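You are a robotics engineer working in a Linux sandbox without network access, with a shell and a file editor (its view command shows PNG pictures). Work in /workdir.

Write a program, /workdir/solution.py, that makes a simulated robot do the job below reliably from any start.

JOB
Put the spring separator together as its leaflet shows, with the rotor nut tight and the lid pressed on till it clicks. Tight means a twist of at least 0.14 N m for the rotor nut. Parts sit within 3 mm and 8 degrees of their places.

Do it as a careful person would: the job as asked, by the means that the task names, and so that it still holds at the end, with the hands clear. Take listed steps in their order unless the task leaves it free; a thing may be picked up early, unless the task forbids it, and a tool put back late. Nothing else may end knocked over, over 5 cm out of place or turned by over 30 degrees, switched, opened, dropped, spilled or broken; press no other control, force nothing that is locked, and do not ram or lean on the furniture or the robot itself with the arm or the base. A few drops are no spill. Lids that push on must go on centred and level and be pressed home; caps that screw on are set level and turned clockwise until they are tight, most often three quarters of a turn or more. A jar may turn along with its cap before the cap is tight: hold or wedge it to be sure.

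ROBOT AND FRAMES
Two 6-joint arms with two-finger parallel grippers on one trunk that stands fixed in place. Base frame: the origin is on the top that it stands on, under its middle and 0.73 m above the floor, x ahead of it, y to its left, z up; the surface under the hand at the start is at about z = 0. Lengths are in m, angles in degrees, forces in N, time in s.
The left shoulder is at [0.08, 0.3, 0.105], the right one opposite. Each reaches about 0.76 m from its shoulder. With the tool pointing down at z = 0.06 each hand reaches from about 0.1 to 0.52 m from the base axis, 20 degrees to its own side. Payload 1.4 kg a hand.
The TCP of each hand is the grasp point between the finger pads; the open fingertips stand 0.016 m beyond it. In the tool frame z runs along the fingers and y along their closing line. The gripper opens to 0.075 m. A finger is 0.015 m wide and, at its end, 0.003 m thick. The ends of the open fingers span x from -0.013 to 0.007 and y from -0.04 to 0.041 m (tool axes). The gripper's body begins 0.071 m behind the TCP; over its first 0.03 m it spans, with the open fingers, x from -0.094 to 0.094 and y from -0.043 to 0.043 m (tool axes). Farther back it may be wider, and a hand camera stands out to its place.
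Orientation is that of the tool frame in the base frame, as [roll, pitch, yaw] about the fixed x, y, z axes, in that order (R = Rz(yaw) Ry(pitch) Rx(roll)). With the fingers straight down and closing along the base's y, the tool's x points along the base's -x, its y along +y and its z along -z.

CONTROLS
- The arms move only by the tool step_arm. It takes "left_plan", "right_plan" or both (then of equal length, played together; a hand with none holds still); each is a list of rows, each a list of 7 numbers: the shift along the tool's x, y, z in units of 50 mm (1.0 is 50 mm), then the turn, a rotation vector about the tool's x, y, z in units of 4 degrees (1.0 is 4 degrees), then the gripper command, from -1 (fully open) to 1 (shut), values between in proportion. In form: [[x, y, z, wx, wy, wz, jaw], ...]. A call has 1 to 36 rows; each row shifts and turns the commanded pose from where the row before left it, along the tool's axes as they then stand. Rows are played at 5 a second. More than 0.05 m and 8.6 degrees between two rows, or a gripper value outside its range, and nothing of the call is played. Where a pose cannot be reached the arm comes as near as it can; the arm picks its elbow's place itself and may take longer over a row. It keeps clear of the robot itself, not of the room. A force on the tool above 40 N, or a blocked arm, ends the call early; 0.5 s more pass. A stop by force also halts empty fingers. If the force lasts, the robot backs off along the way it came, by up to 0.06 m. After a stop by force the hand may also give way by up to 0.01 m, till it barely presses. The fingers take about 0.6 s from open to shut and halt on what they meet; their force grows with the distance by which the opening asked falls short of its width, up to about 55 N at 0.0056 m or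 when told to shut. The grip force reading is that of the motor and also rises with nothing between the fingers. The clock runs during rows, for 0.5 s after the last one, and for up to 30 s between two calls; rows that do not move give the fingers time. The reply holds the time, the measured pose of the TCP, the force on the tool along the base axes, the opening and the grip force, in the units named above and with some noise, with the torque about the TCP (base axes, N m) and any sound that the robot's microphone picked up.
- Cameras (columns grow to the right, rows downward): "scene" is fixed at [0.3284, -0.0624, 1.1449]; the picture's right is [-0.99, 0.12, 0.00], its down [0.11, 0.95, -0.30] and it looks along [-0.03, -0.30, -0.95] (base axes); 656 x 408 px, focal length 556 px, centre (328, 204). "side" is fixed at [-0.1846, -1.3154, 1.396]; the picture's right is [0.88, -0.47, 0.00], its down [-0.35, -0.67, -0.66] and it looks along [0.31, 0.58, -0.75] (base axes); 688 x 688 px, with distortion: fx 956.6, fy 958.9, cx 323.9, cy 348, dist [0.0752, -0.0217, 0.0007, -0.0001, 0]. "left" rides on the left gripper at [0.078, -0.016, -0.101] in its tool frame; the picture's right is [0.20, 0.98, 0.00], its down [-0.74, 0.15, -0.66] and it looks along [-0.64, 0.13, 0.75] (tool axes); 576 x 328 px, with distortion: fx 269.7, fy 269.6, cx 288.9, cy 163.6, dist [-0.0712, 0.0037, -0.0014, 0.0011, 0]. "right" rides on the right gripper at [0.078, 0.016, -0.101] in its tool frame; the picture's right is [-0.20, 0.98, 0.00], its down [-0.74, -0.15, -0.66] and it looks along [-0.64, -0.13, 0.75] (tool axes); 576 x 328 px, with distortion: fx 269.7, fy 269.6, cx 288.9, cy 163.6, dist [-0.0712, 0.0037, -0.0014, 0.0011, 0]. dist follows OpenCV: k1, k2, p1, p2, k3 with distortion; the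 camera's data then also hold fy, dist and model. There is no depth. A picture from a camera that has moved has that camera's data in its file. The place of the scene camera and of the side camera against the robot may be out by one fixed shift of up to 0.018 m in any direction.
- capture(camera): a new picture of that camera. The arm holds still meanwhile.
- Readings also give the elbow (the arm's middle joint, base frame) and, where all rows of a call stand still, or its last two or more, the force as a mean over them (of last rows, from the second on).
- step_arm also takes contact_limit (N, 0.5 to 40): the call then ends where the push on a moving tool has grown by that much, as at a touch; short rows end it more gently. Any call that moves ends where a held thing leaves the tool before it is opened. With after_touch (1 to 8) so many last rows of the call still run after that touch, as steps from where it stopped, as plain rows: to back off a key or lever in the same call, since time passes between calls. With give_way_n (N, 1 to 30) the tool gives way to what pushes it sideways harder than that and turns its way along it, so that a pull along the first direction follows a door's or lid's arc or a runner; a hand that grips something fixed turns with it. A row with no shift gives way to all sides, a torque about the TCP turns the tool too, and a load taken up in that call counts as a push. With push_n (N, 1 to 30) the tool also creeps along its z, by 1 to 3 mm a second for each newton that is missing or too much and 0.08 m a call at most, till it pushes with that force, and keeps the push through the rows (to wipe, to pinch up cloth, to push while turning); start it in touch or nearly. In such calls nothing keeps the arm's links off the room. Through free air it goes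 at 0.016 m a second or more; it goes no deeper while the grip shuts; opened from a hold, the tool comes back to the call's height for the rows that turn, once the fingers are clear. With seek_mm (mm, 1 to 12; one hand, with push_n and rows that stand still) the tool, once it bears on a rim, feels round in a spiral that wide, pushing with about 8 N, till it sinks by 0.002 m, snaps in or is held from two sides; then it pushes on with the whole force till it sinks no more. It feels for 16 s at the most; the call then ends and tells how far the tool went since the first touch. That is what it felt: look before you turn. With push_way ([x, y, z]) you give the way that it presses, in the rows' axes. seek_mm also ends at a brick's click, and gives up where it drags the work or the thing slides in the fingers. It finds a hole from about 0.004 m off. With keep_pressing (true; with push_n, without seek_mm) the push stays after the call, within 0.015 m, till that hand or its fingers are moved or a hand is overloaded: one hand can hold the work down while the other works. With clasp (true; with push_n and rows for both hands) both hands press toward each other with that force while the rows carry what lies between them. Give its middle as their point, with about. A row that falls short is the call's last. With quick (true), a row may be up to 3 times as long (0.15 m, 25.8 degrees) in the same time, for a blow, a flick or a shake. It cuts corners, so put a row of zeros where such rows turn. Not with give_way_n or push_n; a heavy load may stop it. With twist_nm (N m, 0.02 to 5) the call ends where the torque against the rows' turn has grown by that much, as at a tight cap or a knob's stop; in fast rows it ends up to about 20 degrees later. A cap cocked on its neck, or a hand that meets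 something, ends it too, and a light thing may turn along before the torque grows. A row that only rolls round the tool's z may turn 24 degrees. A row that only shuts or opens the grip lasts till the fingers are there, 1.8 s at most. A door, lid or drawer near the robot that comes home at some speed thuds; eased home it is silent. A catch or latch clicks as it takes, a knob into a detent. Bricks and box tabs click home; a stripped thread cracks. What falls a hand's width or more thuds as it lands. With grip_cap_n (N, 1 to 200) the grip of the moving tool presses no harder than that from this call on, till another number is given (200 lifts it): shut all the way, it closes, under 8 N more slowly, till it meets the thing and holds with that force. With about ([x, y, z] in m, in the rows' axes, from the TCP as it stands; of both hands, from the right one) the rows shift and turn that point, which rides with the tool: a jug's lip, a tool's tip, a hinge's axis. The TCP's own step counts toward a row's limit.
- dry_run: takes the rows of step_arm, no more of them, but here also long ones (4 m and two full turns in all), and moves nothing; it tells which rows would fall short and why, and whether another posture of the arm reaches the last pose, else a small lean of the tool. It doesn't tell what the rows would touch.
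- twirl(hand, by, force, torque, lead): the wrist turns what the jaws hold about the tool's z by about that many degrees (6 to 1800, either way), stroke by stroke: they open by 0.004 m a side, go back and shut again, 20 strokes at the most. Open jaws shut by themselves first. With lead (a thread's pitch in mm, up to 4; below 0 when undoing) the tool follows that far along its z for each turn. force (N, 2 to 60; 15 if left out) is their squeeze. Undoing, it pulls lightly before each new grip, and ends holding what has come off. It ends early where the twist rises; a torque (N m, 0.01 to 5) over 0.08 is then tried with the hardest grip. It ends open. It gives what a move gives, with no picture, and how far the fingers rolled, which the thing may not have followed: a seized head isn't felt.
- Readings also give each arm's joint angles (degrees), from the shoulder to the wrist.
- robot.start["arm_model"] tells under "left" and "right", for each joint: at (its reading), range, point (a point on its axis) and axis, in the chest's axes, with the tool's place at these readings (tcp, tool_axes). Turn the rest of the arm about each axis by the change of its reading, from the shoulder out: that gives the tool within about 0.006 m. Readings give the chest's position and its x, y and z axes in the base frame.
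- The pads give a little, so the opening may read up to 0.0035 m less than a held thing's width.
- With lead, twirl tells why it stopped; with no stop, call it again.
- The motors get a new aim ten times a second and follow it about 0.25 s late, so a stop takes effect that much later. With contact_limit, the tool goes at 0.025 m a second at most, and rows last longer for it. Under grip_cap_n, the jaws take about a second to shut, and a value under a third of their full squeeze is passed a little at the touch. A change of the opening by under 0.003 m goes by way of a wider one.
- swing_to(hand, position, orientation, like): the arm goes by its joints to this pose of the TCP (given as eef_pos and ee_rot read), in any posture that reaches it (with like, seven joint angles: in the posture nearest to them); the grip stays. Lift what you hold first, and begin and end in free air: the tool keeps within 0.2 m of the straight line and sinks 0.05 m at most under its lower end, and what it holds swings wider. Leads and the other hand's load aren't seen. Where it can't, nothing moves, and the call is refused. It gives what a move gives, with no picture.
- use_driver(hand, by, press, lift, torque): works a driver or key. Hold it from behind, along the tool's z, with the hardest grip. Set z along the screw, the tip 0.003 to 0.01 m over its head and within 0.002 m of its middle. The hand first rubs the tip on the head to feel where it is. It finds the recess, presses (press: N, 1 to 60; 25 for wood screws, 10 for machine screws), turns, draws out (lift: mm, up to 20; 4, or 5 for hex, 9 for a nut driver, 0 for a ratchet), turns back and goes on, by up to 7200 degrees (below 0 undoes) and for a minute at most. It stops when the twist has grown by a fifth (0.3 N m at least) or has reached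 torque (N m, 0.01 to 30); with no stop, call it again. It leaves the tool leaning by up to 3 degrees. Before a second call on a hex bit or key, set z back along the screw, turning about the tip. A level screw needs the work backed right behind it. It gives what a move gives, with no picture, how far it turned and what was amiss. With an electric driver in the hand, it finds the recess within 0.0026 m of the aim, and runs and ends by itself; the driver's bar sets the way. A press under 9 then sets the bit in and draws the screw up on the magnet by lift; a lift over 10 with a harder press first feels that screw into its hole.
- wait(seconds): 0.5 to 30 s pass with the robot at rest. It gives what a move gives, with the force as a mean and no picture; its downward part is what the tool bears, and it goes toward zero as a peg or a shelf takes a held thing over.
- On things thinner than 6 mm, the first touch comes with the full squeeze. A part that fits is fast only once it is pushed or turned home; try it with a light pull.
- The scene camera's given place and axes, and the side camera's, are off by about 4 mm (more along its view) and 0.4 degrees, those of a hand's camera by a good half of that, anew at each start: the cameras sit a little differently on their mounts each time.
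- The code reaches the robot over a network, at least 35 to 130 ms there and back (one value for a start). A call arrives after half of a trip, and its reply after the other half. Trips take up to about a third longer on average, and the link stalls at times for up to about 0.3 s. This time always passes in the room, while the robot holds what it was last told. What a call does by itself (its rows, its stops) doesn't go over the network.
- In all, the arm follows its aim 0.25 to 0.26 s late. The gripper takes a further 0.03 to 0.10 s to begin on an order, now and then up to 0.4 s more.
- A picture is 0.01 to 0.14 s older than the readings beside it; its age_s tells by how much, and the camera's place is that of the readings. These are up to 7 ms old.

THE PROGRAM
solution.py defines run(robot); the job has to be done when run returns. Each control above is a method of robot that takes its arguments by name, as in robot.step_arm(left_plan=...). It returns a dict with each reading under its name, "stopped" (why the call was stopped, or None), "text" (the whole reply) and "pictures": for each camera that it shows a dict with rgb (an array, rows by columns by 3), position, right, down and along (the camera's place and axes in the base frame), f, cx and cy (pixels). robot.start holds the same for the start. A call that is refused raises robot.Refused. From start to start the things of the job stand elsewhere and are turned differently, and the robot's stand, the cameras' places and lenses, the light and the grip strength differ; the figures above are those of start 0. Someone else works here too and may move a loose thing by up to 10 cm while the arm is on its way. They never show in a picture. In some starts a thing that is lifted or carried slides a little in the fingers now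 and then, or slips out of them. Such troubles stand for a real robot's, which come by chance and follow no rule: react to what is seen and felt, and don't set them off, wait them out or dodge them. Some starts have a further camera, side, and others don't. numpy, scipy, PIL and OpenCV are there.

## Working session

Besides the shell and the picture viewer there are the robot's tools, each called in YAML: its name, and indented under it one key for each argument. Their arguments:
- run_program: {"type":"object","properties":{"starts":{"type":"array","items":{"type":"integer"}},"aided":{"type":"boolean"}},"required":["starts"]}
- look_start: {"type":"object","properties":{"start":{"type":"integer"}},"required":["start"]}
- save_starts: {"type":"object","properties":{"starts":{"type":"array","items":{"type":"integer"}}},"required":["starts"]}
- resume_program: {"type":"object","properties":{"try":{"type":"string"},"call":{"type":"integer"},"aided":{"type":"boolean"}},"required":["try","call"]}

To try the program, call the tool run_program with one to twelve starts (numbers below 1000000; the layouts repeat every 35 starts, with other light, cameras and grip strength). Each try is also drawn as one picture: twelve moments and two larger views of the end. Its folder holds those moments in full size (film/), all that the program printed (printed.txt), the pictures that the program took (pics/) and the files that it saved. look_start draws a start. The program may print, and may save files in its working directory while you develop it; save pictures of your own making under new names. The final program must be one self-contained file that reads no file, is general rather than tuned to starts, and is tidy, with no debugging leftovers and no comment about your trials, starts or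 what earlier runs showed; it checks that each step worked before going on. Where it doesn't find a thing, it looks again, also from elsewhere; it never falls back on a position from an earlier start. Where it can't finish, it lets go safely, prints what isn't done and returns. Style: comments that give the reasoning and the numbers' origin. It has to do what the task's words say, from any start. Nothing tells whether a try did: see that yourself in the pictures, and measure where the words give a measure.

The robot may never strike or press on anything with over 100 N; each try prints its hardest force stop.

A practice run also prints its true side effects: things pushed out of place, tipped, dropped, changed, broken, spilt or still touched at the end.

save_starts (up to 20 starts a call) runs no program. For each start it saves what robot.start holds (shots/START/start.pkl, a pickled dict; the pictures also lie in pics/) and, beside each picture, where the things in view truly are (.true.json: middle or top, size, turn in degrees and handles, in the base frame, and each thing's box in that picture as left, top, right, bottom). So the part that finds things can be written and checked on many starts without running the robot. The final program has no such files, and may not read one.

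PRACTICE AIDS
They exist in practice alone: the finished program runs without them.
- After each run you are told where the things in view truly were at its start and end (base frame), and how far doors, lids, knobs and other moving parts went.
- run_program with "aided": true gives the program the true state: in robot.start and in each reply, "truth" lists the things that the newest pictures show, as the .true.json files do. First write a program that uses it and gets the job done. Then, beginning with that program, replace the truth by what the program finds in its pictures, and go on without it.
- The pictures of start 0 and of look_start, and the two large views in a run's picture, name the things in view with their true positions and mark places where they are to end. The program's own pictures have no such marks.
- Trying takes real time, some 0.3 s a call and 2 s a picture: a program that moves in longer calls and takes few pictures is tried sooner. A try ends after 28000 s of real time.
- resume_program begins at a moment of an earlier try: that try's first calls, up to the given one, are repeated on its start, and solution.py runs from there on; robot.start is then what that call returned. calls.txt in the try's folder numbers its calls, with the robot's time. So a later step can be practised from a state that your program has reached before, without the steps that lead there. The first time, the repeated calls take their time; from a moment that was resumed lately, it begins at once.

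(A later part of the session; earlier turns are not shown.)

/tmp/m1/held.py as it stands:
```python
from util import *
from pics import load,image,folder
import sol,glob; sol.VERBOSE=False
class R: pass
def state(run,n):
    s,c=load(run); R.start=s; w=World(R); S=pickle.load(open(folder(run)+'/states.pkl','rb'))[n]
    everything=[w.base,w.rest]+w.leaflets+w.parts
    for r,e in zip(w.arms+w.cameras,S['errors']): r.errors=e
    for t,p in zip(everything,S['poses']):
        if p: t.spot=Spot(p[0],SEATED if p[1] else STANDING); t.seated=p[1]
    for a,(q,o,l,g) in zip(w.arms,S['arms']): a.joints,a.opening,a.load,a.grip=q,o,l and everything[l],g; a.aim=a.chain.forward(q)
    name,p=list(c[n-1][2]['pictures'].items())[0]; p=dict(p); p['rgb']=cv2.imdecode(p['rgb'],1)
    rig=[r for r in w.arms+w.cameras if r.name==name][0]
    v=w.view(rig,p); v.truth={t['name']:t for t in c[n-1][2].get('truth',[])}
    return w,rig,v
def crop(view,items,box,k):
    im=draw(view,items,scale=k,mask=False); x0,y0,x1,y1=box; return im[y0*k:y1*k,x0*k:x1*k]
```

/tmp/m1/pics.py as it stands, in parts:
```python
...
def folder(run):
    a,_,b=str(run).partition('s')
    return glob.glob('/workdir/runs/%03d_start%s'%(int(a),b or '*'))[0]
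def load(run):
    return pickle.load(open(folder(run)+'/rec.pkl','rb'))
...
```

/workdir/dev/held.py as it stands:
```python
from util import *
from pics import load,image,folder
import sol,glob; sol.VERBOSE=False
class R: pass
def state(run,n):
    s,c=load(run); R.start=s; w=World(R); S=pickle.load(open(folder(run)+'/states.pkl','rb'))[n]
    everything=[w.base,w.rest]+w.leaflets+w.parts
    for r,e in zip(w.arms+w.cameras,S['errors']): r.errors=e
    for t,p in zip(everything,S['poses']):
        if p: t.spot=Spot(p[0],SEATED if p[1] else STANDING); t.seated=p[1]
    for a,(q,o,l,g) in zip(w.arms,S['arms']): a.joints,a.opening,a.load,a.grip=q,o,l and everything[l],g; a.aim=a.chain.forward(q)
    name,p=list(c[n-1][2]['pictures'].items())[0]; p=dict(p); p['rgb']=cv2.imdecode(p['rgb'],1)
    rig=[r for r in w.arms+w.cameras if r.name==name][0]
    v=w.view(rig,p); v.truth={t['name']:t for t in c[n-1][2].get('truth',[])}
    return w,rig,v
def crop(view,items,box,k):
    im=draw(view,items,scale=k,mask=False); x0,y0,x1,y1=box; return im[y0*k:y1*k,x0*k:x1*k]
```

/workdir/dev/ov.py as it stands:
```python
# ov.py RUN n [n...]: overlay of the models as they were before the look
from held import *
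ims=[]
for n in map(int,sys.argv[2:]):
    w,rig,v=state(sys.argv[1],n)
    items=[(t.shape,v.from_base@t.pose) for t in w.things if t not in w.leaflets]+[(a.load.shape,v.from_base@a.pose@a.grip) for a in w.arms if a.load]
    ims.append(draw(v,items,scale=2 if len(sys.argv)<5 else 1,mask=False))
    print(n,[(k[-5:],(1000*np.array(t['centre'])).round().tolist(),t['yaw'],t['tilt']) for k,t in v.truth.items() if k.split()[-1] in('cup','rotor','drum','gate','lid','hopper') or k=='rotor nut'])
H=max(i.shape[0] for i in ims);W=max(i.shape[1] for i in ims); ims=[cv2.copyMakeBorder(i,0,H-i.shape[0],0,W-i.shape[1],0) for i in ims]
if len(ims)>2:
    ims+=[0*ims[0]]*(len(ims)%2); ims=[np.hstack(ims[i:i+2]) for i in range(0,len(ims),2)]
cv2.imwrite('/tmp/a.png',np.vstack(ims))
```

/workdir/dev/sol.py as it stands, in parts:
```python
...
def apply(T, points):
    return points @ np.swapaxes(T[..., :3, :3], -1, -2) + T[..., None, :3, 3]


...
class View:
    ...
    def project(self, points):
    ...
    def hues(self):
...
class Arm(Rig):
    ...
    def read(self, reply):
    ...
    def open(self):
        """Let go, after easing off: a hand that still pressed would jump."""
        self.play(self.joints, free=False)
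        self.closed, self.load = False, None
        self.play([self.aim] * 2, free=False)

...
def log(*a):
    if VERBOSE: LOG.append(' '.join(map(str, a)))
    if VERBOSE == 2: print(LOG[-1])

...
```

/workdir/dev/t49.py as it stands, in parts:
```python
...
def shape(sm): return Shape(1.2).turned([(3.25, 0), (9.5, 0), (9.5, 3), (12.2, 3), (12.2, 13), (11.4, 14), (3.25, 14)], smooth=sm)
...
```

run_program:
  starts: [88,17,19,21,22,23,24,26,27,28,30,31]
  aided: true

```text
start 88: the program ran to its end; ended at 643 s after 370 calls; force stops 0; side effects: none; picture: runs/030_start88/film.png
truly, at the start (base frame, m): catch cup middle [0.445, -0.296, 0.028], turned -70.0 degrees; orange rotor middle [0.189, -0.192, 0.013], turned -117.0 degrees; separator drum middle [0.363, -0.14, 0.031], turned 103.0 degrees; chute gate middle [0.359, -0.38, 0.013], turned -12.0 degrees; feed hopper middle [0.429, -0.453, 0.023], turned 149.0 degrees; rotor nut middle [0.216, -0.296, 0.007], turned 91.0 degrees; drum lid middle [0.18, -0.462, 0.014], turned 117.0 degrees; return spring middle [0.358, 0.438, 0.025], turned 90.0 degrees; thumb nut middle [0.373, 0.153, 0.007], turned 90.0 degrees; brass die middle [0.243, 0.273, 0.008], turned -84.0 degrees; gate rest middle [0.238, -0.352, 0.007], turned 0.0 degrees; press ram middle [0.448, 0.473, 0.045], turned -95.0 degrees; spring separator leaflet middle [0.623, -0.312, 0.133], turned -89.0 degrees; press bridge middle [0.463, 0.118, 0.006], turned -86.0 degrees; hand press leaflet middle [0.632, 0.288, 0.133], turned -90.0 degrees; palm knob middle [0.283, 0.128, 0.015], turned 90.0 degrees
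truly, at the end (base frame, m): catch cup middle [0.347, -0.379, 0.034], turned -115.0 degrees; orange rotor middle [0.348, -0.282, 0.086], turned -178.0 degrees; separator drum middle [0.348, -0.313, 0.101], turned -89.0 degrees; chute gate middle [0.348, -0.349, 0.118], turned 91.0 degrees; feed hopper middle [0.348, -0.281, 0.16], turned 149.0 degrees; rotor nut middle [0.348, -0.282, 0.106], turned -79.0 degrees; drum lid middle [0.348, -0.281, 0.139], turned 132.0 degrees; brass die middle [0.243, 0.273, 0.008], turned -84.0 degrees; palm knob middle [0.283, 0.128, 0.015], turned 90.0 degrees; return spring middle [0.358, 0.438, 0.025], turned 90.0 degrees; thumb nut middle [0.373, 0.153, 0.007], turned 90.0 degrees; return spring middle [0.343, 0.508, 0.025], turned 160.0 degrees; thumb nut middle [0.383, 0.083, 0.007], turned 90.0 degrees; press ram middle [0.448, 0.473, 0.045], turned -95.0 degrees; gate rest middle [0.238, -0.352, 0.007], turned 0.0 degrees; press bridge middle [0.463, 0.118, 0.006], turned -86.0 degrees
Setback: the chute gate is not where it was
The separator is put together.
calls 370 real 922 cpu 105

start 17: the program ran to its end; ended at 568 s after 361 calls; force stops 0; side effects: none; picture: runs/030_start17/film.png
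truly, at the start (base frame, m): catch cup middle [0.196, 0.002, 0.028], turned -35.0 degrees; orange rotor middle [0.172, 0.136, 0.013], turned -98.0 degrees; separator drum middle [0.371, 0.167, 0.031], turned -153.0 degrees; chute gate middle [0.314, -0.226, 0.006], turned -124.0 degrees; feed hopper middle [0.175, -0.181, 0.023], turned 34.0 degrees; rotor nut middle [0.434, -0.029, 0.007], turned -13.0 degrees; drum lid middle [0.416, -0.252, 0.014], turned 4.0 degrees; thumb nut middle [0.333, 0.333, 0.007], turned 90.0 degrees; press bridge middle [0.413, 0.368, 0.006], turned -86.0 degrees; thumb nut middle [0.323, 0.403, 0.007], turned 90.0 degrees; palm knob middle [0.233, 0.378, 0.015], turned 90.0 degrees; spring separator leaflet middle [0.582, -0.072, 0.133], turned -90.0 degrees; hand press leaflet middle [0.582, 0.538, 0.133], turned -90.0 degrees; gate rest middle [0.188, -0.102, 0.007], turned 0.0 degrees; press ram middle [0.398, 0.723, 0.045], turned -95.0 degrees
truly, at the end (base frame, m): catch cup middle [0.299, -0.13, 0.034], turned 100.0 degrees; orange rotor middle [0.298, -0.032, 0.086], turned -90.0 degrees; separator drum middle [0.299, -0.064, 0.101], turned -89.0 degrees; chute gate middle [0.3, -0.099, 0.118], turned 91.0 degrees; feed hopper middle [0.299, -0.032, 0.16], turned 65.0 degrees; rotor nut middle [0.298, -0.032, 0.106], turned 8.0 degrees; drum lid middle [0.298, -0.032, 0.139], turned -38.0 degrees; brass die middle [0.193, 0.523, 0.008], turned -84.0 degrees; palm knob middle [0.233, 0.378, 0.015], turned 90.0 degrees; return spring middle [0.308, 0.688, 0.025], turned 90.0 degrees; thumb nut middle [0.323, 0.403, 0.007], turned 90.0 degrees; return spring middle [0.293, 0.758, 0.025], turned 160.0 degrees; thumb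 nut middle [0.333, 0.333, 0.007], turned 90.0 degrees; press ram middle [0.398, 0.723, 0.045], turned -95.0 degrees; press bridge middle [0.413, 0.368, 0.006], turned -86.0 degrees; hand press leaflet middle [0.582, 0.538, 0.133], turned -90.0 degrees
The separator is put together.
calls 361 real 822 cpu 59

start 19: the program ran to its end; ended at 709 s after 378 calls; force stops 0; side effects: none; picture: runs/030_start19/film.png
truly, at the start (base frame, m): catch cup middle [0.259, -0.352, 0.028], turned -73.0 degrees; orange rotor middle [0.451, 0.054, 0.013], turned 5.0 degrees; separator drum middle [0.414, -0.057, 0.031], turned -175.0 degrees; chute gate middle [0.281, -0.098, 0.008], turned 0.0 degrees; feed hopper middle [0.439, -0.302, 0.023], turned 36.0 degrees; rotor nut middle [0.156, -0.322, 0.007], turned -47.0 degrees; drum lid middle [0.189, -0.057, 0.014], turned -40.0 degrees; thumb nut middle [0.373, 0.303, 0.007], turned 90.0 degrees; thumb nut middle [0.383, 0.233, 0.007], turned 90.0 degrees; press bridge middle [0.463, 0.268, 0.006], turned -86.0 degrees; palm knob middle [0.283, 0.278, 0.015], turned 90.0 degrees; gate rest middle [0.238, -0.202, 0.007], turned 0.0 degrees; brass die middle [0.243, 0.423, 0.008], turned -84.0 degrees; hand press leaflet middle [0.632, 0.438, 0.133], turned -90.0 degrees; spring separator leaflet middle [0.617, -0.101, 0.133], turned -86.0 degrees; return spring middle [0.358, 0.588, 0.025], turned 90.0 degrees
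truly, at the end (base frame, m): catch cup middle [0.348, -0.229, 0.034], turned -148.0 degrees; orange rotor middle [0.348, -0.132, 0.086], turned 5.0 degrees; separator drum middle [0.348, -0.164, 0.101], turned -90.0 degrees; chute gate middle [0.347, -0.2, 0.118], turned 90.0 degrees; feed hopper middle [0.348, -0.133, 0.16], turned 66.0 degrees; rotor nut middle [0.348, -0.132, 0.106], turned 106.0 degrees; drum lid middle [0.348, -0.132, 0.139], turned -11.0 degrees; brass die middle [0.243, 0.423, 0.008], turned -84.0 degrees; return spring middle [0.358, 0.588, 0.025], turned 90.0 degrees; return spring middle [0.343, 0.658, 0.025], turned 160.0 degrees; press ram middle [0.448, 0.623, 0.045], turned -95.0 degrees; palm knob middle [0.283, 0.278, 0.015], turned 90.0 degrees; thumb nut middle [0.373, 0.303, 0.007], turned 90.0 degrees
The separator is put together.
calls 378 real 1078 cpu 119

start 21: the program ran to its end; ended at 2647 s after 654 calls; force stops 0; side effects: none; picture: runs/030_start21/film.png
truly, at the start (base frame, m): catch cup middle [0.426, -0.084, 0.028], turned -152.0 degrees; orange rotor middle [0.21, 0.154, 0.013], turned -167.0 degrees; separator drum middle [0.39, 0.107, 0.031], turned -2.0 degrees; chute gate middle [0.239, -0.234, 0.006], turned -90.0 degrees; feed hopper middle [0.308, -0.243, 0.023], turned 150.0 degrees; rotor nut middle [0.268, 0.0, 0.007], turned 102.0 degrees; drum lid middle [0.42, -0.324, 0.014], turned -166.0 degrees; thumb nut middle [0.383, 0.333, 0.007], turned 90.0 degrees; press bridge middle [0.463, 0.368, 0.006], turned -86.0 degrees; thumb nut middle [0.373, 0.403, 0.007], turned 90.0 degrees; palm knob middle [0.283, 0.378, 0.015], turned 90.0 degrees; gate rest middle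 [0.238, -0.102, 0.007], turned 0.0 degrees; brass die middle [0.243, 0.523, 0.008], turned -84.0 degrees; spring separator leaflet middle [0.626, -0.066, 0.133], turned -89.0 degrees; hand press leaflet middle [0.632, 0.538, 0.133], turned -90.0 degrees
truly, at the end (base frame, m): catch cup middle [0.349, -0.131, 0.034], turned -153.0 degrees; orange rotor middle [0.348, -0.032, 0.086], turned -180.0 degrees; separator drum middle [0.39, 0.107, 0.031], turned -2.0 degrees; chute gate middle [0.239, -0.234, 0.006], turned -90.0 degrees; feed hopper middle [0.308, -0.243, 0.023], turned 150.0 degrees; rotor nut middle [0.348, -0.032, 0.106], turned -106.0 degrees; drum lid middle [0.42, -0.324, 0.014], turned -166.0 degrees; brass die middle [0.243, 0.523, 0.008], turned -84.0 degrees; palm knob middle [0.283, 0.378, 0.015], turned 90.0 degrees; thumb nut middle [0.373, 0.403, 0.007], turned 90.0 degrees; thumb nut middle [0.383, 0.333, 0.007], turned 90.0 degrees; press bridge middle [0.463, 0.368, 0.006], turned -86.0 degrees
Setback: the drum is nowhere to be seen
Setback: the drum is nowhere to be seen
Setback: the drum is nowhere to be seen
Setback: the drum is nowhere to be seen
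Setback: the drum is nowhere to be seen
Setback: the drum is nowhere to be seen
Setback: the drum is nowhere to be seen
Not fitted: drum, chute gate, lid, hopper
calls 654 real 3556 cpu 1247

start 22: the program ran to its end; ended at 621 s after 400 calls; force stops 0; side effects: none; picture: runs/030_start22/film.png
truly, at the start (base frame, m): catch cup middle [0.376, -0.136, 0.028], turned -85.0 degrees; orange rotor middle [0.256, 0.125, 0.013], turned -91.0 degrees; separator drum middle [0.394, -0.015, 0.031], turned 92.0 degrees; chute gate middle [0.381, -0.317, 0.006], turned 108.0 degrees; feed hopper middle [0.193, -0.361, 0.023], turned -144.0 degrees; rotor nut middle [0.176, -0.145, 0.007], turned 87.0 degrees; drum lid middle [0.046, -0.117, 0.014], turned -179.0 degrees; press bridge middle [0.413, 0.268, 0.006], turned -86.0 degrees; thumb nut middle [0.323, 0.303, 0.007], turned 90.0 degrees; thumb nut middle [0.333, 0.233, 0.007], turned 90.0 degrees; palm knob middle [0.233, 0.278, 0.015], turned 90.0 degrees; spring separator leaflet middle [0.58, -0.169, 0.133], turned -91.0 degrees; hand press leaflet middle [0.582, 0.438, 0.133], turned -90.0 degrees; gate rest middle [0.188, -0.202, 0.007], turned 0.0 degrees; brass die middle [0.193, 0.423, 0.008], turned -84.0 degrees; press ram middle [0.398, 0.623, 0.045], turned -95.0 degrees
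truly, at the end (base frame, m): catch cup middle [0.299, -0.23, 0.034], turned -40.0 degrees; orange rotor middle [0.298, -0.132, 0.086], turned -90.0 degrees; separator drum middle [0.298, -0.163, 0.101], turned -90.0 degrees; chute gate middle [0.298, -0.198, 0.118], turned 90.0 degrees; feed hopper middle [0.297, -0.131, 0.16], turned -55.0 degrees; rotor nut middle [0.298, -0.132, 0.106], turned 70.0 degrees; drum lid middle [0.298, -0.131, 0.139], turned -144.0 degrees; brass die middle [0.193, 0.423, 0.008], turned -84.0 degrees; press ram middle [0.398, 0.623, 0.045], turned -95.0 degrees; palm knob middle [0.233, 0.278, 0.015], turned 90.0 degrees; thumb nut middle [0.323, 0.303, 0.007], turned 90.0 degrees; gate rest middle [0.188, -0.202, 0.007], turned 0.0 degrees; thumb nut middle [0.333, 0.233, 0.007], turned 90.0 degrees; press bridge middle [0.413, 0.268, 0.006], turned -86.0 degrees
Setback: the rotor nut slipped out
The separator is put together.
calls 400 real 856 cpu 73

start 23: the program ran to its end; ended at 645 s after 393 calls; force stops 0; side effects: none; picture: runs/030_start23/film.png
truly, at the start (base frame, m): catch cup middle [0.302, 0.069, 0.028], turned 1.0 degrees; orange rotor middle [0.231, -0.065, 0.013], turned 68.0 degrees; separator drum middle [0.474, 0.074, 0.031], turned -94.0 degrees; chute gate middle [0.217, 0.117, 0.006], turned -81.0 degrees; feed hopper middle [0.478, -0.314, 0.023], turned -15.0 degrees; rotor nut middle [0.418, -0.074, 0.007], turned -178.0 degrees; drum lid middle [0.174, -0.253, 0.014], turned -11.0 degrees; thumb nut middle [0.383, 0.283, 0.007], turned 90.0 degrees; thumb nut middle [0.373, 0.353, 0.007], turned 90.0 degrees; press bridge middle [0.463, 0.318, 0.006], turned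 -86.0 degrees; palm knob middle [0.283, 0.328, 0.015], turned 90.0 degrees; gate rest middle [0.238, -0.152, 0.007], turned 0.0 degrees; spring separator leaflet middle [0.632, -0.122, 0.133], turned -90.0 degrees; hand press leaflet middle [0.632, 0.488, 0.133], turned -90.0 degrees; return spring middle [0.358, 0.638, 0.025], turned 90.0 degrees; press ram middle [0.448, 0.673, 0.045], turned -95.0 degrees
truly, at the end (base frame, m): catch cup middle [0.348, -0.18, 0.034], turned 120.0 degrees; orange rotor middle [0.348, -0.082, 0.086], turned 0.0 degrees; separator drum middle [0.349, -0.113, 0.101], turned -89.0 degrees; chute gate middle [0.35, -0.148, 0.118], turned 91.0 degrees; feed hopper middle [0.348, -0.08, 0.16], turned -43.0 degrees; rotor nut middle [0.348, -0.082, 0.106], turned -29.0 degrees; drum lid middle [0.348, -0.081, 0.139], turned 171.0 degrees; brass die middle [0.243, 0.473, 0.008], turned -84.0 degrees; return spring middle [0.358, 0.638, 0.025], turned 90.0 degrees; return spring middle [0.343, 0.708, 0.025], turned 160.0 degrees; palm knob middle [0.283, 0.328, 0.015], turned 90.0 degrees; thumb nut middle [0.373, 0.353, 0.007], turned 90.0 degrees; press ram middle [0.448, 0.673, 0.045], turned -95.0 degrees; thumb nut middle [0.383, 0.283, 0.007], turned 90.0 degrees
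The separator is put together.
calls 393 real 898 cpu 68

start 24: the program ran to its end; ended at 646 s after 404 calls; force stops 0; side effects: none; picture: runs/030_start24/film.png
truly, at the start (base frame, m): catch cup middle [0.457, -0.381, 0.028], turned -87.0 degrees; orange rotor middle [0.314, 0.075, 0.013], turned 74.0 degrees; separator drum middle [0.445, 0.023, 0.031], turned 2.0 degrees; chute gate middle [0.476, -0.265, 0.006], turned -163.0 degrees; feed hopper middle [0.398, -0.278, 0.023], turned -163.0 degrees; rotor nut middle [0.12, -0.239, 0.007], turned -122.0 degrees; drum lid middle [0.265, -0.319, 0.014], turned 87.0 degrees; thumb nut middle [0.373, 0.303, 0.007], turned 90.0 degrees; thumb nut middle [0.383, 0.233, 0.007], turned 90.0 degrees; press bridge middle [0.463, 0.268, 0.006], turned -86.0 degrees; palm knob middle [0.283, 0.278, 0.015], turned 90.0 degrees; gate rest middle [0.238, -0.202, 0.007], turned 0.0 degrees; brass die middle [0.243, 0.423, 0.008], turned -84.0 degrees; spring separator leaflet middle [0.632, -0.172, 0.133], turned -90.0 degrees; hand press leaflet middle [0.632, 0.438, 0.133], turned -90.0 degrees; return spring middle [0.358, 0.588, 0.025], turned 90.0 degrees
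truly, at the end (base frame, m): catch cup middle [0.348, -0.231, 0.034], turned 122.0 degrees; separator drum middle [0.348, -0.163, 0.101], turned -90.0 degrees; chute gate middle [0.348, -0.2, 0.118], turned 90.0 degrees; feed hopper middle [0.348, -0.131, 0.16], turned -118.0 degrees; drum lid middle [0.348, -0.131, 0.139], turned 147.0 degrees; brass die middle [0.243, 0.423, 0.008], turned -84.0 degrees; return spring middle [0.358, 0.588, 0.025], turned 90.0 degrees; return spring middle [0.343, 0.658, 0.025], turned 160.0 degrees; press ram middle [0.448, 0.623, 0.045], turned -95.0 degrees; palm knob middle [0.283, 0.278, 0.015], turned 90.0 degrees; thumb nut middle [0.373, 0.303, 0.007], turned 90.0 degrees; gate rest middle [0.238, -0.202, 0.007], turned 0.0 degrees
Setback: the chute gate wants a second look
The separator is put together.
calls 404 real 939 cpu 90

start 26: the program ran to its end; ended at 575 s after 372 calls; force stops 0; side effects: none; picture: runs/030_start26/film.png
truly, at the start (base frame, m): catch cup middle [0.462, -0.124, 0.028], turned 66.0 degrees; orange rotor middle [0.268, 0.107, 0.013], turned 13.0 degrees; separator drum middle [0.455, 0.015, 0.031], turned -83.0 degrees; chute gate middle [0.103, -0.085, 0.006], turned -140.0 degrees; feed hopper middle [0.478, -0.255, 0.023], turned -77.0 degrees; rotor nut middle [0.311, -0.004, 0.007], turned 58.0 degrees; drum lid middle [0.373, -0.285, 0.014], turned 22.0 degrees; thumb nut middle [0.383, 0.283, 0.007], turned 90.0 degrees; thumb nut middle [0.373, 0.353, 0.007], turned 90.0 degrees; press bridge middle [0.463, 0.318, 0.006], turned -86.0 degrees; palm knob middle [0.283, 0.328, 0.015], turned 90.0 degrees; gate rest middle [0.238, -0.152, 0.007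], turned 0.0 degrees; brass die middle [0.243, 0.473, 0.008], turned -84.0 degrees; spring separator leaflet middle [0.632, -0.122, 0.133], turned -90.0 degrees; hand press leaflet middle [0.632, 0.488, 0.133], turned -90.0 degrees; press ram middle [0.448, 0.673, 0.045], turned -95.0 degrees
truly, at the end (base frame, m): catch cup middle [0.348, -0.18, 0.034], turned -144.0 degrees; separator drum middle [0.348, -0.113, 0.101], turned -90.0 degrees; chute gate middle [0.348, -0.149, 0.118], turned 90.0 degrees; feed hopper middle [0.349, -0.081, 0.16], turned -33.0 degrees; drum lid middle [0.348, -0.081, 0.139], turned 81.0 degrees; brass die middle [0.243, 0.473, 0.008], turned -84.0 degrees; palm knob middle [0.283, 0.328, 0.015], turned 90.0 degrees; thumb nut middle [0.373, 0.353, 0.007], turned 90.0 degrees; press ram middle [0.448, 0.673, 0.045], turned -95.0 degrees; thumb nut middle [0.383, 0.283, 0.007], turned 90.0 degrees
The separator is put together.
calls 372 real 812 cpu 57

start 27: the program ran to its end; ended at 1135 s after 401 calls; force stops 0; side effects: none; picture: runs/030_start27/film.png
truly, at the start (base frame, m): catch cup middle [0.441, -0.251, 0.028], turned 99.0 degrees; orange rotor middle [0.314, 0.081, 0.013], turned 1.0 degrees; separator drum middle [0.446, 0.022, 0.031], turned -93.0 degrees; chute gate middle [0.212, -0.042, 0.006], turned -156.0 degrees; feed hopper middle [0.419, -0.12, 0.023], turned -120.0 degrees; rotor nut middle [0.228, 0.054, 0.007], turned -123.0 degrees; drum lid middle [0.284, -0.242, 0.014], turned -1.0 degrees; thumb nut middle [0.383, 0.333, 0.007], turned 90.0 degrees; press bridge middle [0.463, 0.368, 0.006], turned -86.0 degrees; thumb nut middle [0.373, 0.403, 0.007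], turned 90.0 degrees; palm knob middle [0.283, 0.378, 0.015], turned 90.0 degrees; gate rest middle [0.238, -0.102, 0.007], turned 0.0 degrees; brass die middle [0.243, 0.523, 0.008], turned -84.0 degrees; spring separator leaflet middle [0.632, -0.072, 0.133], turned -90.0 degrees; hand press leaflet middle [0.632, 0.538, 0.133], turned -90.0 degrees; press ram middle [0.448, 0.723, 0.045], turned -95.0 degrees
truly, at the end (base frame, m): catch cup middle [0.348, -0.13, 0.034], turned -22.0 degrees; orange rotor middle [0.348, -0.032, 0.086], turned 1.0 degrees; separator drum middle [0.446, 0.022, 0.031], turned -93.0 degrees; chute gate middle [0.212, -0.042, 0.006], turned -156.0 degrees; feed hopper middle [0.419, -0.12, 0.023], turned -120.0 degrees; rotor nut middle [0.228, 0.054, 0.007], turned -123.0 degrees; drum lid middle [0.284, -0.242, 0.014], turned -1.0 degrees; brass die middle [0.243, 0.523, 0.008], turned -84.0 degrees; palm knob middle [0.283, 0.378, 0.015], turned 90.0 degrees; thumb nut middle [0.373, 0.403, 0.007], turned 90.0 degrees; thumb nut middle [0.383, 0.333, 0.007], turned 90.0 degrees; press bridge middle [0.463, 0.368, 0.006], turned -86.0 degrees
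Setback: the rotor nut is nowhere to be seen
Setback: there is no way to grasp the rotor nut
Setback: the rotor nut is nowhere to be seen
Setback: the rotor nut is nowhere to be seen
Setback: the rotor nut is nowhere to be seen
Setback: the rotor nut is nowhere to be seen
Setback: there is no way to grasp the rotor nut
Setback: the rotor nut is nowhere to be seen
Setback: the rotor nut is nowhere to be seen
Not fitted: rotor nut, drum, chute gate, lid, hopper
calls 401 real 1469 cpu 295

start 28: the program ran to its end; ended at 625 s after 397 calls; force stops 0; side effects: none; picture: runs/030_start28/film.png
truly, at the start (base frame, m): catch cup middle [0.381, -0.122, 0.028], turned -174.0 degrees; orange rotor middle [0.064, -0.131, 0.013], turned -16.0 degrees; separator drum middle [0.348, 0.086, 0.031], turned 4.0 degrees; chute gate middle [0.058, 0.099, 0.006], turned 174.0 degrees; feed hopper middle [0.375, -0.011, 0.023], turned 179.0 degrees; rotor nut middle [0.207, -0.186, 0.007], turned -133.0 degrees; drum lid middle [0.318, -0.214, 0.014], turned -177.0 degrees; thumb nut middle [0.333, 0.333, 0.007], turned 90.0 degrees; press bridge middle [0.413, 0.368, 0.006], turned -86.0 degrees; thumb nut middle [0.323, 0.403, 0.007], turned 90.0 degrees; palm knob middle [0.233, 0.378, 0.015], turned 90.0 degrees; spring separator leaflet middle [0.571, -0.053, 0.133], turned -87.0 degrees; hand press leaflet middle [0.582, 0.538, 0.133], turned -90.0 degrees; gate rest middle [0.188, -0.102, 0.007], turned 0.0 degrees; brass die middle [0.193, 0.523, 0.008], turned -84.0 degrees; press ram middle [0.398, 0.723, 0.045], turned -95.0 degrees
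truly, at the end (base frame, m): catch cup middle [0.298, -0.13, 0.034], turned 152.0 degrees; orange rotor middle [0.298, -0.032, 0.086], turned 0.0 degrees; separator drum middle [0.299, -0.063, 0.101], turned -89.0 degrees; chute gate middle [0.299, -0.098, 0.118], turned 91.0 degrees; feed hopper middle [0.299, -0.031, 0.16], turned -179.0 degrees; rotor nut middle [0.298, -0.032, 0.106], turned -129.0 degrees; drum lid middle [0.298, -0.031, 0.139], turned -127.0 degrees; brass die middle [0.193, 0.523, 0.008], turned -84.0 degrees; palm knob middle [0.233, 0.378, 0.015], turned 90.0 degrees; thumb nut middle [0.323, 0.403, 0.007], turned 90.0 degrees; press ram middle [0.398, 0.723, 0.045], turned -95.0 degrees; thumb nut middle [0.333, 0.333, 0.007], turned 90.0 degrees; press bridge middle [0.413, 0.368, 0.006], turned -86.0 degrees
The separator is put together.
calls 397 real 896 cpu 69

start 30: the program ran to its end; ended at 630 s after 391 calls; force stops 0; side effects: none; picture: runs/030_start30/film.png
truly, at the start (base frame, m): catch cup middle [0.45, -0.226, 0.028], turned 65.0 degrees; orange rotor middle [0.209, 0.044, 0.013], turned 6.0 degrees; separator drum middle [0.387, 0.109, 0.031], turned -133.0 degrees; chute gate middle [0.172, -0.213, 0.006], turned -158.0 degrees; feed hopper middle [0.334, -0.233, 0.023], turned -149.0 degrees; rotor nut middle [0.375, -0.306, 0.007], turned -98.0 degrees; drum lid middle [0.276, -0.337, 0.014], turned 173.0 degrees; thumb nut middle [0.383, 0.283, 0.007], turned 90.0 degrees; thumb nut middle [0.373, 0.353, 0.007], turned 90.0 degrees; press bridge middle [0.463, 0.318, 0.006], turned -86.0 degrees; palm knob middle [0.283, 0.328, 0.015], turned 90.0 degrees; gate rest middle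 [0.238, -0.152, 0.007], turned 0.0 degrees; hand press leaflet middle [0.632, 0.488, 0.133], turned -90.0 degrees; spring separator leaflet middle [0.628, -0.102, 0.133], turned -91.0 degrees; press ram middle [0.448, 0.673, 0.045], turned -95.0 degrees
truly, at the end (base frame, m): catch cup middle [0.348, -0.179, 0.034], turned 79.0 degrees; separator drum middle [0.348, -0.113, 0.101], turned -90.0 degrees; chute gate middle [0.349, -0.15, 0.118], turned 90.0 degrees; feed hopper middle [0.348, -0.081, 0.16], turned -163.0 degrees; rotor nut middle [0.348, -0.082, 0.106], turned 21.0 degrees; drum lid middle [0.348, -0.081, 0.139], turned 143.0 degrees; brass die middle [0.243, 0.473, 0.008], turned -84.0 degrees; palm knob middle [0.283, 0.328, 0.015], turned 90.0 degrees; thumb nut middle [0.373, 0.353, 0.007], turned 90.0 degrees; press ram middle [0.448, 0.673, 0.045], turned -95.0 degrees; thumb nut middle [0.383, 0.283, 0.007], turned 90.0 degrees; press bridge middle [0.463, 0.318, 0.006], turned -86.0 degrees
The separator is put together.
calls 391 real 977 cpu 97

start 31: the program ran to its end; ended at 892 s after 625 calls; force stops 0; side effects: none; picture: runs/030_start31/film.png
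truly, at the start (base frame, m): catch cup middle [0.393, -0.04, 0.028], turned -117.0 degrees; orange rotor middle [0.18, 0.139, 0.013], turned -140.0 degrees; separator drum middle [0.338, 0.214, 0.031], turned -175.0 degrees; chute gate middle [0.137, -0.114, 0.006], turned 96.0 degrees; feed hopper middle [0.409, -0.21, 0.023], turned -77.0 degrees; rotor nut middle [0.309, 0.101, 0.007], turned 157.0 degrees; drum lid middle [0.201, 0.002, 0.014], turned -48.0 degrees; thumb nut middle [0.333, 0.333, 0.007], turned 90.0 degrees; press bridge middle [0.413, 0.368, 0.006], turned -86.0 degrees; thumb nut middle [0.323, 0.403, 0.007], turned 90.0 degrees; palm knob middle [0.233, 0.378, 0.015], turned 90.0 degrees; hand press leaflet middle [0.582, 0.538, 0.133], turned -90.0 degrees; gate rest middle [0.188, -0.102, 0.007], turned 0.0 degrees; brass die middle [0.193, 0.523, 0.008], turned -84.0 degrees; spring separator leaflet middle [0.58, -0.019, 0.133], turned -91.0 degrees; return spring middle [0.308, 0.688, 0.025], turned 90.0 degrees
truly, at the end (base frame, m): catch cup middle [0.298, -0.129, 0.034], turned -117.0 degrees; orange rotor middle [0.298, -0.032, 0.086], turned 180.0 degrees; separator drum middle [0.298, -0.064, 0.101], turned -89.0 degrees; chute gate middle [0.299, -0.1, 0.118], turned 91.0 degrees; feed hopper middle [0.298, -0.032, 0.16], turned -121.0 degrees; rotor nut middle [0.298, -0.032, 0.106], turned -122.0 degrees; drum lid middle [0.298, -0.032, 0.139], turned 58.0 degrees; brass die middle [0.193, 0.523, 0.008], turned -84.0 degrees; return spring middle [0.308, 0.688, 0.025], turned 90.0 degrees; palm knob middle [0.233, 0.378, 0.015], turned 90.0 degrees; thumb nut middle [0.323, 0.403, 0.007], turned 90.0 degrees; press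 ram middle [0.398, 0.723, 0.045], turned -95.0 degrees; thumb nut middle [0.333, 0.333, 0.007], turned 90.0 degrees; press bridge middle [0.413, 0.368, 0.006], turned -86.0 degrees
Setback: the gate does not go in
Setback: the gate does not go in
Setback: the gate does not go in
The separator is put together.
calls 625 real 1348 cpu 83
```

```bash
cd /workdir/dev; export OMP_NUM_THREADS=1 OPENBLAS_NUM_THREADS=1; grep -v "cand" ../runs/030_start21/log.txt | head -60 | cut -c1-170; echo; grep -n "search.*drum" ../runs/030_start21/log.txt | head -30| cut -c1-150; grep -B8 "search.*drum" ../runs/030_start21/log.txt | grep "cand 0.*\[ *3[89].\. *1[01].\." | head -20
```

```text
look scene 
search scene leaflet [0.67 0.66 0.41 0.39] (array([625., -55., 133.]), np.float64(1.0), True)
search scene leaflet [] None
search scene base [0.62] (array([348., -61.,  54.]), np.float64(1.0), False)
search scene drum [0.79] (array([395., 119.,  31.]), np.float64(1.0), False)
search scene lid [0.59] (array([ 421., -312.,   14.]), np.float64(1.0), False)
search scene catch cup [0.68] (array([430., -74.,  27.]), np.float64(1.0), False)
search scene rotor [0.69] (array([212., 168.,  13.]), np.float64(1.0), False)
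search scene hopper [0.68] (array([ 309., -229.,   23.]), np.float64(1.0), False)
search scene gate rest [0.49] (array([240., -89.,   7.]), np.float64(1.0), False)
search scene chute gate [0.59] (array([ 243., -221.,    6.]), np.float64(0.0), False)
search scene rotor nut [0.81] (array([269.,  12.,   7.]), np.float64(1.0), False)
look side base 0.52  rest 0.56 h cup 0.71 rotor 0.68 r nut 0.46 drum 0.69  gate 0.62 lid 0.61 opper 0.61
search side leaflet [] None
CKPT 2
way left 1 31 [np.int32(0), 1] 0.0
way right 1 29 [np.int32(0), 1] 0.0
[5]
look scene base 0.63  rest 0.56 h cup 0.69 rotor 0.69 r nut 0.82 drum 0.75  gate 0.60 lid 0.80 opper 0.65
search scene leaflet [0.46 0.45] (array([639., 544., 132.]), np.float64(1.0), True)
[6]
look side base 0.54  rest 0.59 h cup 0.66 r nut 0.48  gate 0.62 lid 0.61 opper 0.61
way right 1 30 [np.int32(0), 1] 0.0
[8]
look right base 0.52  rest 0.53 h cup 0.77 r nut 0.37 drum 0.68  gate 0.49
way right 1 31 [np.int32(0), 1] 0.0
[10]
look right base 0.50  rest 0.50 h cup 0.78 r nut 0.54 drum 0.61  gate 0.52 opper 0.74
way right 1 32 [np.int32(0), 1] 0.0
[12]
look right base 0.62  rest 0.53 h cup 0.73 r nut 0.59 drum 0.58
way right 1 32 [np.int32(0), 1] 0.0
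[14]
look right base 0.51  rest 0.56 h cup 0.71  gate 0.59
way right 1 31 [np.int32(0), 1] 0.0
[16]
look right base 0.51  rest 0.57 h cup 0.54 lid 0.65 opper 0.62
way right 1 29 [np.int32(0), 1] 0.0
[18]
look right base 0.52  rest 0.49 h cup 0.72 lid 0.69 opper 0.68
way right 1 30 [np.int32(0), 1] 0.0
[20]
look right base 0.57  rest 0.58 h cup 0.71 r nut 0.57 opper 0.71
ERRAND right catch cup seat w 55 gap 71 down 1.00 cam 154 t 61.9
way right 5 32 [np.int32(0), np.int32(3), 1] 0.0
[22]
look right base 0.51  rest 0.40 h cup 0.73  gate 0.56 lid 0.68
shut [ 0.53  0.38  0.37 -0.09 -0.18 -0.02] 52.8 [-0.23  0.59  0.13 -0.09  0.03 -0.11]
[27]
    track gate rest share 0.37 merit 0.29 chi 0.5
look right base 0.55  gate 0.54 lid 0.60 opper 0.62
  load catch cup merit 0.73 share 0.73 chi 2.6 off anchor [ 0.47 -0.61  0.03  0.05  0.39  0.13] open 52.8
way right 15 32 [np.int32(0), np.int32(31), 1] 0.0
[29]
look right base 0.41  rest 0.41  gate 0.54 lid 0.75
  load catch cup merit 0.72 share 0.73 chi 2.8 off anchor [ 0.47 -0.67  0.2   0.12  0.32  0.15] open 52.8
   hover 25.0 [-0.25 -0.24 24.25  0.17 -0.13 -0.02] F [ 1.1 -0.3  1.1] M [0.   0.03 0.03] lag [ 0.05 -0.06  0.11 -0.1   0.05  0.05] open 52.8
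   hover 13.5 [ 0.03 -0.28 15.08  0.28 -0.11  0.19] F [-0.8 -0.2 -1.5] M [ 0.01  0.   -0.02] lag [ 0.03 -0.11  0.02  0.01  0.05 -0.02] open 52.8
[32]
look right base 0.51  rest 0.40  gate 0.54 lid 0.77

20:search scene drum [0.79] (array([395., 119.,  31.]), np.float64(1.0), False)
115:search right drum [] None
150:search scene drum [0.69] (array([391., 116.,  31.]), np.float64(1.0), False)
283:search right drum [] None
289:search right drum [] None
295:search scene drum [0.59] (array([391., 118.,  31.]), np.float64(1.0), False)
303:search right drum [] None
305:search right drum [] None
315:search scene drum [0.5] (array([391., 118.,  31.]), np.float64(1.0), False)
323:search right drum [] None
325:search right drum [] None
333:search scene drum [0.43] (array([391., 118.,  31.]), np.float64(1.0), False)
341:search right drum [] None
343:search right drum [] None
353:search scene drum [] None
356:search side drum [] None
361:search right drum [] None
362:search seat drum merit 0.07 share 0.75
369:search scene drum [] None
372:search side drum [] None
377:search right drum [] None
378:search seat drum merit 0.07 share 0.90
387:search scene drum [] None
390:search side drum [] None
396:search left drum [] None
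401:search right drum [] None
405:search right drum [] None
410:search right drum [] None
415:search left drum [] None
420:search right drum [] None
   cand 0 0.79 [395. 119.  31.]
   cand 0 0.69 [391. 116.  31.]
   cand 0 0.59 [391. 118.  31.]
   cand 0 0.50 [391. 118.  31.]
   cand 0 0.43 [391. 118.  31.]
   cand 0 0.36 [391. 118.  31.]
   cand 0 0.37 [391. 118.  31.]
   cand 0 0.28 [389. 118.  31.]
   cand 0 0.36 [391. 118.  31.]
   cand 0 0.12 [396. 114.  31.]
   cand 0 0.28 [390. 116.  31.]
   cand 0 0.70 [391. 118.  31.]
   cand 0 0.59 [391. 118.  31.]
   cand 0 0.50 [391. 118.  31.]
   cand 0 0.43 [391. 118.  31.]
   cand 0 0.37 [391. 118.  31.]
   cand 0 0.37 [391. 118.  31.]
   cand 0 0.28 [389. 118.  31.]
   cand 0 0.37 [391. 118.  31.]
   cand 0 0.29 [388. 119.  31.]
```

```bash
cd /workdir/dev; export OMP_NUM_THREADS=1 OPENBLAS_NUM_THREADS=1; grep -n "search.*nut\|ERRAND\|SETBACK\|track rotor nut" ../runs/030_start27/log.txt | head -60| cut -c1-150; grep "cand 0.*\[ *2[23].\. *[456].\." ../runs/030_start27/log.txt | head -20
```

```text
38:search scene rotor nut [0.78] (array([231.,  46.,   7.]), np.float64(1.0), False)
54:    track rotor nut share 1.00 merit 0.23 chi 0.2
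70:search side rotor nut [] None
100:search scene rotor nut [0.68] (array([228.,  52.,   7.]), np.float64(1.0), False)
102:    track rotor nut share 0.84 merit 0.30 chi 0.2
116:search side rotor nut [] None
134:search right rotor nut [] None
135:search seat rotor nut merit 0.15 share 1.00
144:search scene rotor nut [0.59] (array([228.,  52.,   7.]), np.float64(1.0), False)
146:    track rotor nut share 0.82 merit 0.32 chi 0.1
158:search side rotor nut [] None
175:search right rotor nut [] None
176:search seat rotor nut merit 0.11 share 1.00
199:search scene rotor nut [0.49] (array([228.,  52.,   7.]), np.float64(1.0), False)
201:    track rotor nut share 0.82 merit 0.30 chi 0.2
210:search side rotor nut [] None
223:search left rotor nut [] None
228:search right rotor nut [] None
234:search right rotor nut [] None
252:search right rotor nut [] None
264:search left rotor nut [] None
269:search right rotor nut [] None
279:search right rotor nut [] None
295:search right rotor nut [] None
309:search right rotor nut [] None
324:search left rotor nut [] None
325:SETBACK the rotor nut is nowhere to be seen
334:search scene rotor nut [0.68] (array([228.,  52.,   7.]), np.float64(1.0), False)
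336:    track rotor nut share 1.00 merit 0.17 chi 0.1
350:search side rotor nut [] None
371:search right rotor nut [] None
372:search seat rotor nut merit 0.14 share 0.95
381:search scene rotor nut [0.6] (array([228.,  54.,   7.]), np.float64(1.0), False)
383:    track rotor nut share 1.00 merit 0.17 chi 0.1
393:search side rotor nut [] None
408:search right rotor nut [] None
409:search seat rotor nut merit 0.11 share 1.00
429:search scene rotor nut [0.48] (array([228.,  53.,   7.]), np.float64(1.0), False)
431:    track rotor nut share 1.00 merit 0.19 chi 0.3
440:search side rotor nut [] None
452:search left rotor nut [] None
457:search right rotor nut [] None
462:search right rotor nut [] None
479:search right rotor nut [] None
494:search left rotor nut [0.5] (array([545., 131.,  12.]), np.float64(0.0), True)
496:ERRAND right catch cup seat w 55 gap 71 down 1.00 cam 157 t 247.0
526:ERRAND right rotor seat w 20 gap 36 down 0.97 cam 104 t 296.5
570:SETBACK there is no way to grasp the rotor nut
593:search scene rotor nut [0.43] (array([224.,  55.,   7.]), np.float64(1.0), False)
595:    track rotor nut share 1.00 merit 0.18 chi 0.1
609:search side rotor nut [] None
628:search right rotor nut [] None
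629:search seat rotor nut merit 0.15 share 1.00
653:search scene rotor nut [] None
664:search side rotor nut [] None
681:search right rotor nut [] None
682:search seat rotor nut merit 0.11 share 1.00
701:search scene rotor nut [] None
709:search side rotor nut [] None
721:search left rotor nut [] None
   cand 0 0.78 [231.  46.   7.]
   cand 0 0.21 [229.  47.   7.]
   cand 0 0.68 [228.  52.   7.]
   cand 0 0.21 [228.  52.   7.]
   cand 0 0.59 [228.  52.   7.]
   cand 0 0.18 [228.  52.   7.]
   cand 0 0.49 [228.  52.   7.]
   cand 0 0.23 [228.  52.   7.]
   cand 0 0.68 [228.  52.   7.]
   cand 0 0.13 [227.  54.   7.]
   cand 0 0.60 [228.  54.   7.]
   cand 0 0.48 [228.  53.   7.]
   cand 0 0.25 [228.  53.   7.]
   cand 0 0.43 [224.  55.   7.]
   cand 0 0.08 [230.  53.   7.]
   cand 0 0.35 [226.  55.   7.]
   cand 0 0.36 [226.  55.   7.]
   cand 0 0.24 [226.  55.   7.]
   cand 0 0.24 [227.  53.   7.]
   cand 0 0.70 [226.  55.   7.]
```

```bash
cd /workdir/dev; export OMP_NUM_THREADS=1 OPENBLAS_NUM_THREADS=1; sed -n '100,116p;272,310p' ../runs/030_start21/log.txt | cut -c1-170
```

```text
seated catch cup [-0.15 -0.01  0.26 -0.07 -0.01  0.06]
[41]
look right base 0.52  rest 0.40 h cup 0.74  gate 0.54 lid 0.70 opper 0.67
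released catch cup [0.05 0.31 0.45 0.02 0.18 0.  ]
CKPT 41
ERRAND right rotor seat w 20 gap 36 down 0.97 cam 102 t 90.6
way right 14 32 [np.int32(0), np.int32(4), 1] 0.0
[43]
look right base 0.38 rotor 0.68 r nut 0.61
CKPT 43
ERRAND right rotor seat w 20 gap 36 down 0.97 cam 103 t 97.2
way right 1 32 [np.int32(0), 1] 0.0
[45]
    track drum share 1.00 merit 0.36 chi 5.8
look right rotor 0.64
search right drum [] None
shut [0.5  0.32 0.02 0.04 0.04 0.01] 19.0 [ 0.44  0.02  0.85 -0.06  0.05  0.01]
   twist 29 [-3.03  0.05  0.75  0.19  0.11  1.8 ] F [6.2 5.6 5.4] M [-0.09  0.15  0.33] lag [ 0.39 -0.67 -0.46 -0.46 -0.29 -1.4 ] open 23.6
[249]
look right base 0.62  rest 0.41 h cup 0.74 rotor 0.66 r nut 0.48  gate 0.59 opper 0.58
tightened [-0.17 -0.34 -0.26  0.04 -0.04  0.  ]
CKPT 249
errand drum 34
ERRAND right drum (array([132.,  56.,   0.]), np.float64(0.0)) w 24 gap 40 down 0.87 cam 91 t 417.4
way right 3 29 [np.int32(0), np.int32(8), 1] 0.0
[251]
   cand 1 0.16 [389. 124.  31.]
   cand 2 0.12 [394. 117.  31.]
search right drum [] None
look right base 0.61  rest 0.41 h cup 0.64 rotor 0.64  gate 0.55
   cand 1 0.14 [388. 123.  31.]
   cand 1 0.11 [545. -77.  31.]
   cand 2 0.10 [394. 116.  31.]
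   cand 2 0.12 [540. -78.  31.]
search right drum [] None
CKPT 251
way right 1 29 [np.int32(0), 1] 0.0
[254]
look scene base 0.61  rest 0.57 h cup 0.63 rotor 0.65 r nut 0.72  gate 0.66 lid 0.81 opper 0.66
   cand 0 0.59 [391. 118.  31.]
search scene drum [0.59] (array([391., 118.,  31.]), np.float64(1.0), False)
[255]
look side base 0.45  rest 0.57 h cup 0.71 rotor 0.63 r nut 0.49  gate 0.61 lid 0.61 opper 0.62
CKPT 255
errand drum 34
ERRAND right drum (array([132.,  56.,   0.]), np.float64(0.0)) w 24 gap 40 down 0.87 cam 90 t 466.1
way right 1 31 [np.int32(0), 1] 0.0
[257]
search right drum [] None
look right base 0.57  rest 0.48 rotor 0.66
search right drum [] None
CKPT 257
way right 1 30 [np.int32(0), 1] 0.0
[259]
look scene base 0.60  rest 0.54 h cup 0.61 rotor 0.64 r nut 0.73  gate 0.64 lid 0.81 opper 0.65
   cand 0 0.50 [391. 118.  31.]
```

```bash
cd /workdir/dev; export OMP_NUM_THREADS=1 OPENBLAS_NUM_THREADS=1; python3 ov.py 30s21 8 45 251 257 >/dev/null; cp /tmp/a.png /tmp/b.png; cat > t57.py <<'E'
from held import *
import re
L=open(folder('30s27')+'/log.txt').read().split('\n')
s,c=load('30s27'); R.start=s
w,rig,v=state('30s27',6)
ims=[]
for n in (5,6):
    w,rig,v=state('30s27',n); u=v.project(apply(v.from_base,np.array([[228,52,7.]])))[0].astype(int)
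    ims.append(cv2.resize(v.rgb.astype(np.uint8)[u[1]-40:u[1]+40,u[0]-40:u[0]+40,::-1],None,fx=5,fy=5,interpolation=cv2.INTER_CUBIC))
    print(v.hues[u[1]-1:u[1]+2,u[0]].round(2),rig.table_hue)
b=cv2.imread('/tmp/b.png'); a=np.hstack(ims); a=cv2.copyMakeBorder(a,0,0,0,b.shape[1]-a.shape[1],0)
cv2.imwrite('/tmp/a.png',np.vstack([b,a]))
E
python3 t57.py
```

```text
[[-0.2   0.25  0.28]
 [-0.2   0.25  0.28]
 [-0.2   0.25  0.29]] [ 0.18 -0.25  4.73]
[[-0.18  0.25 -0.29]
 [-0.17  0.25 -0.3 ]
 [-0.17  0.24 -0.29]] [ 0.22 -0.28  4.72]
```

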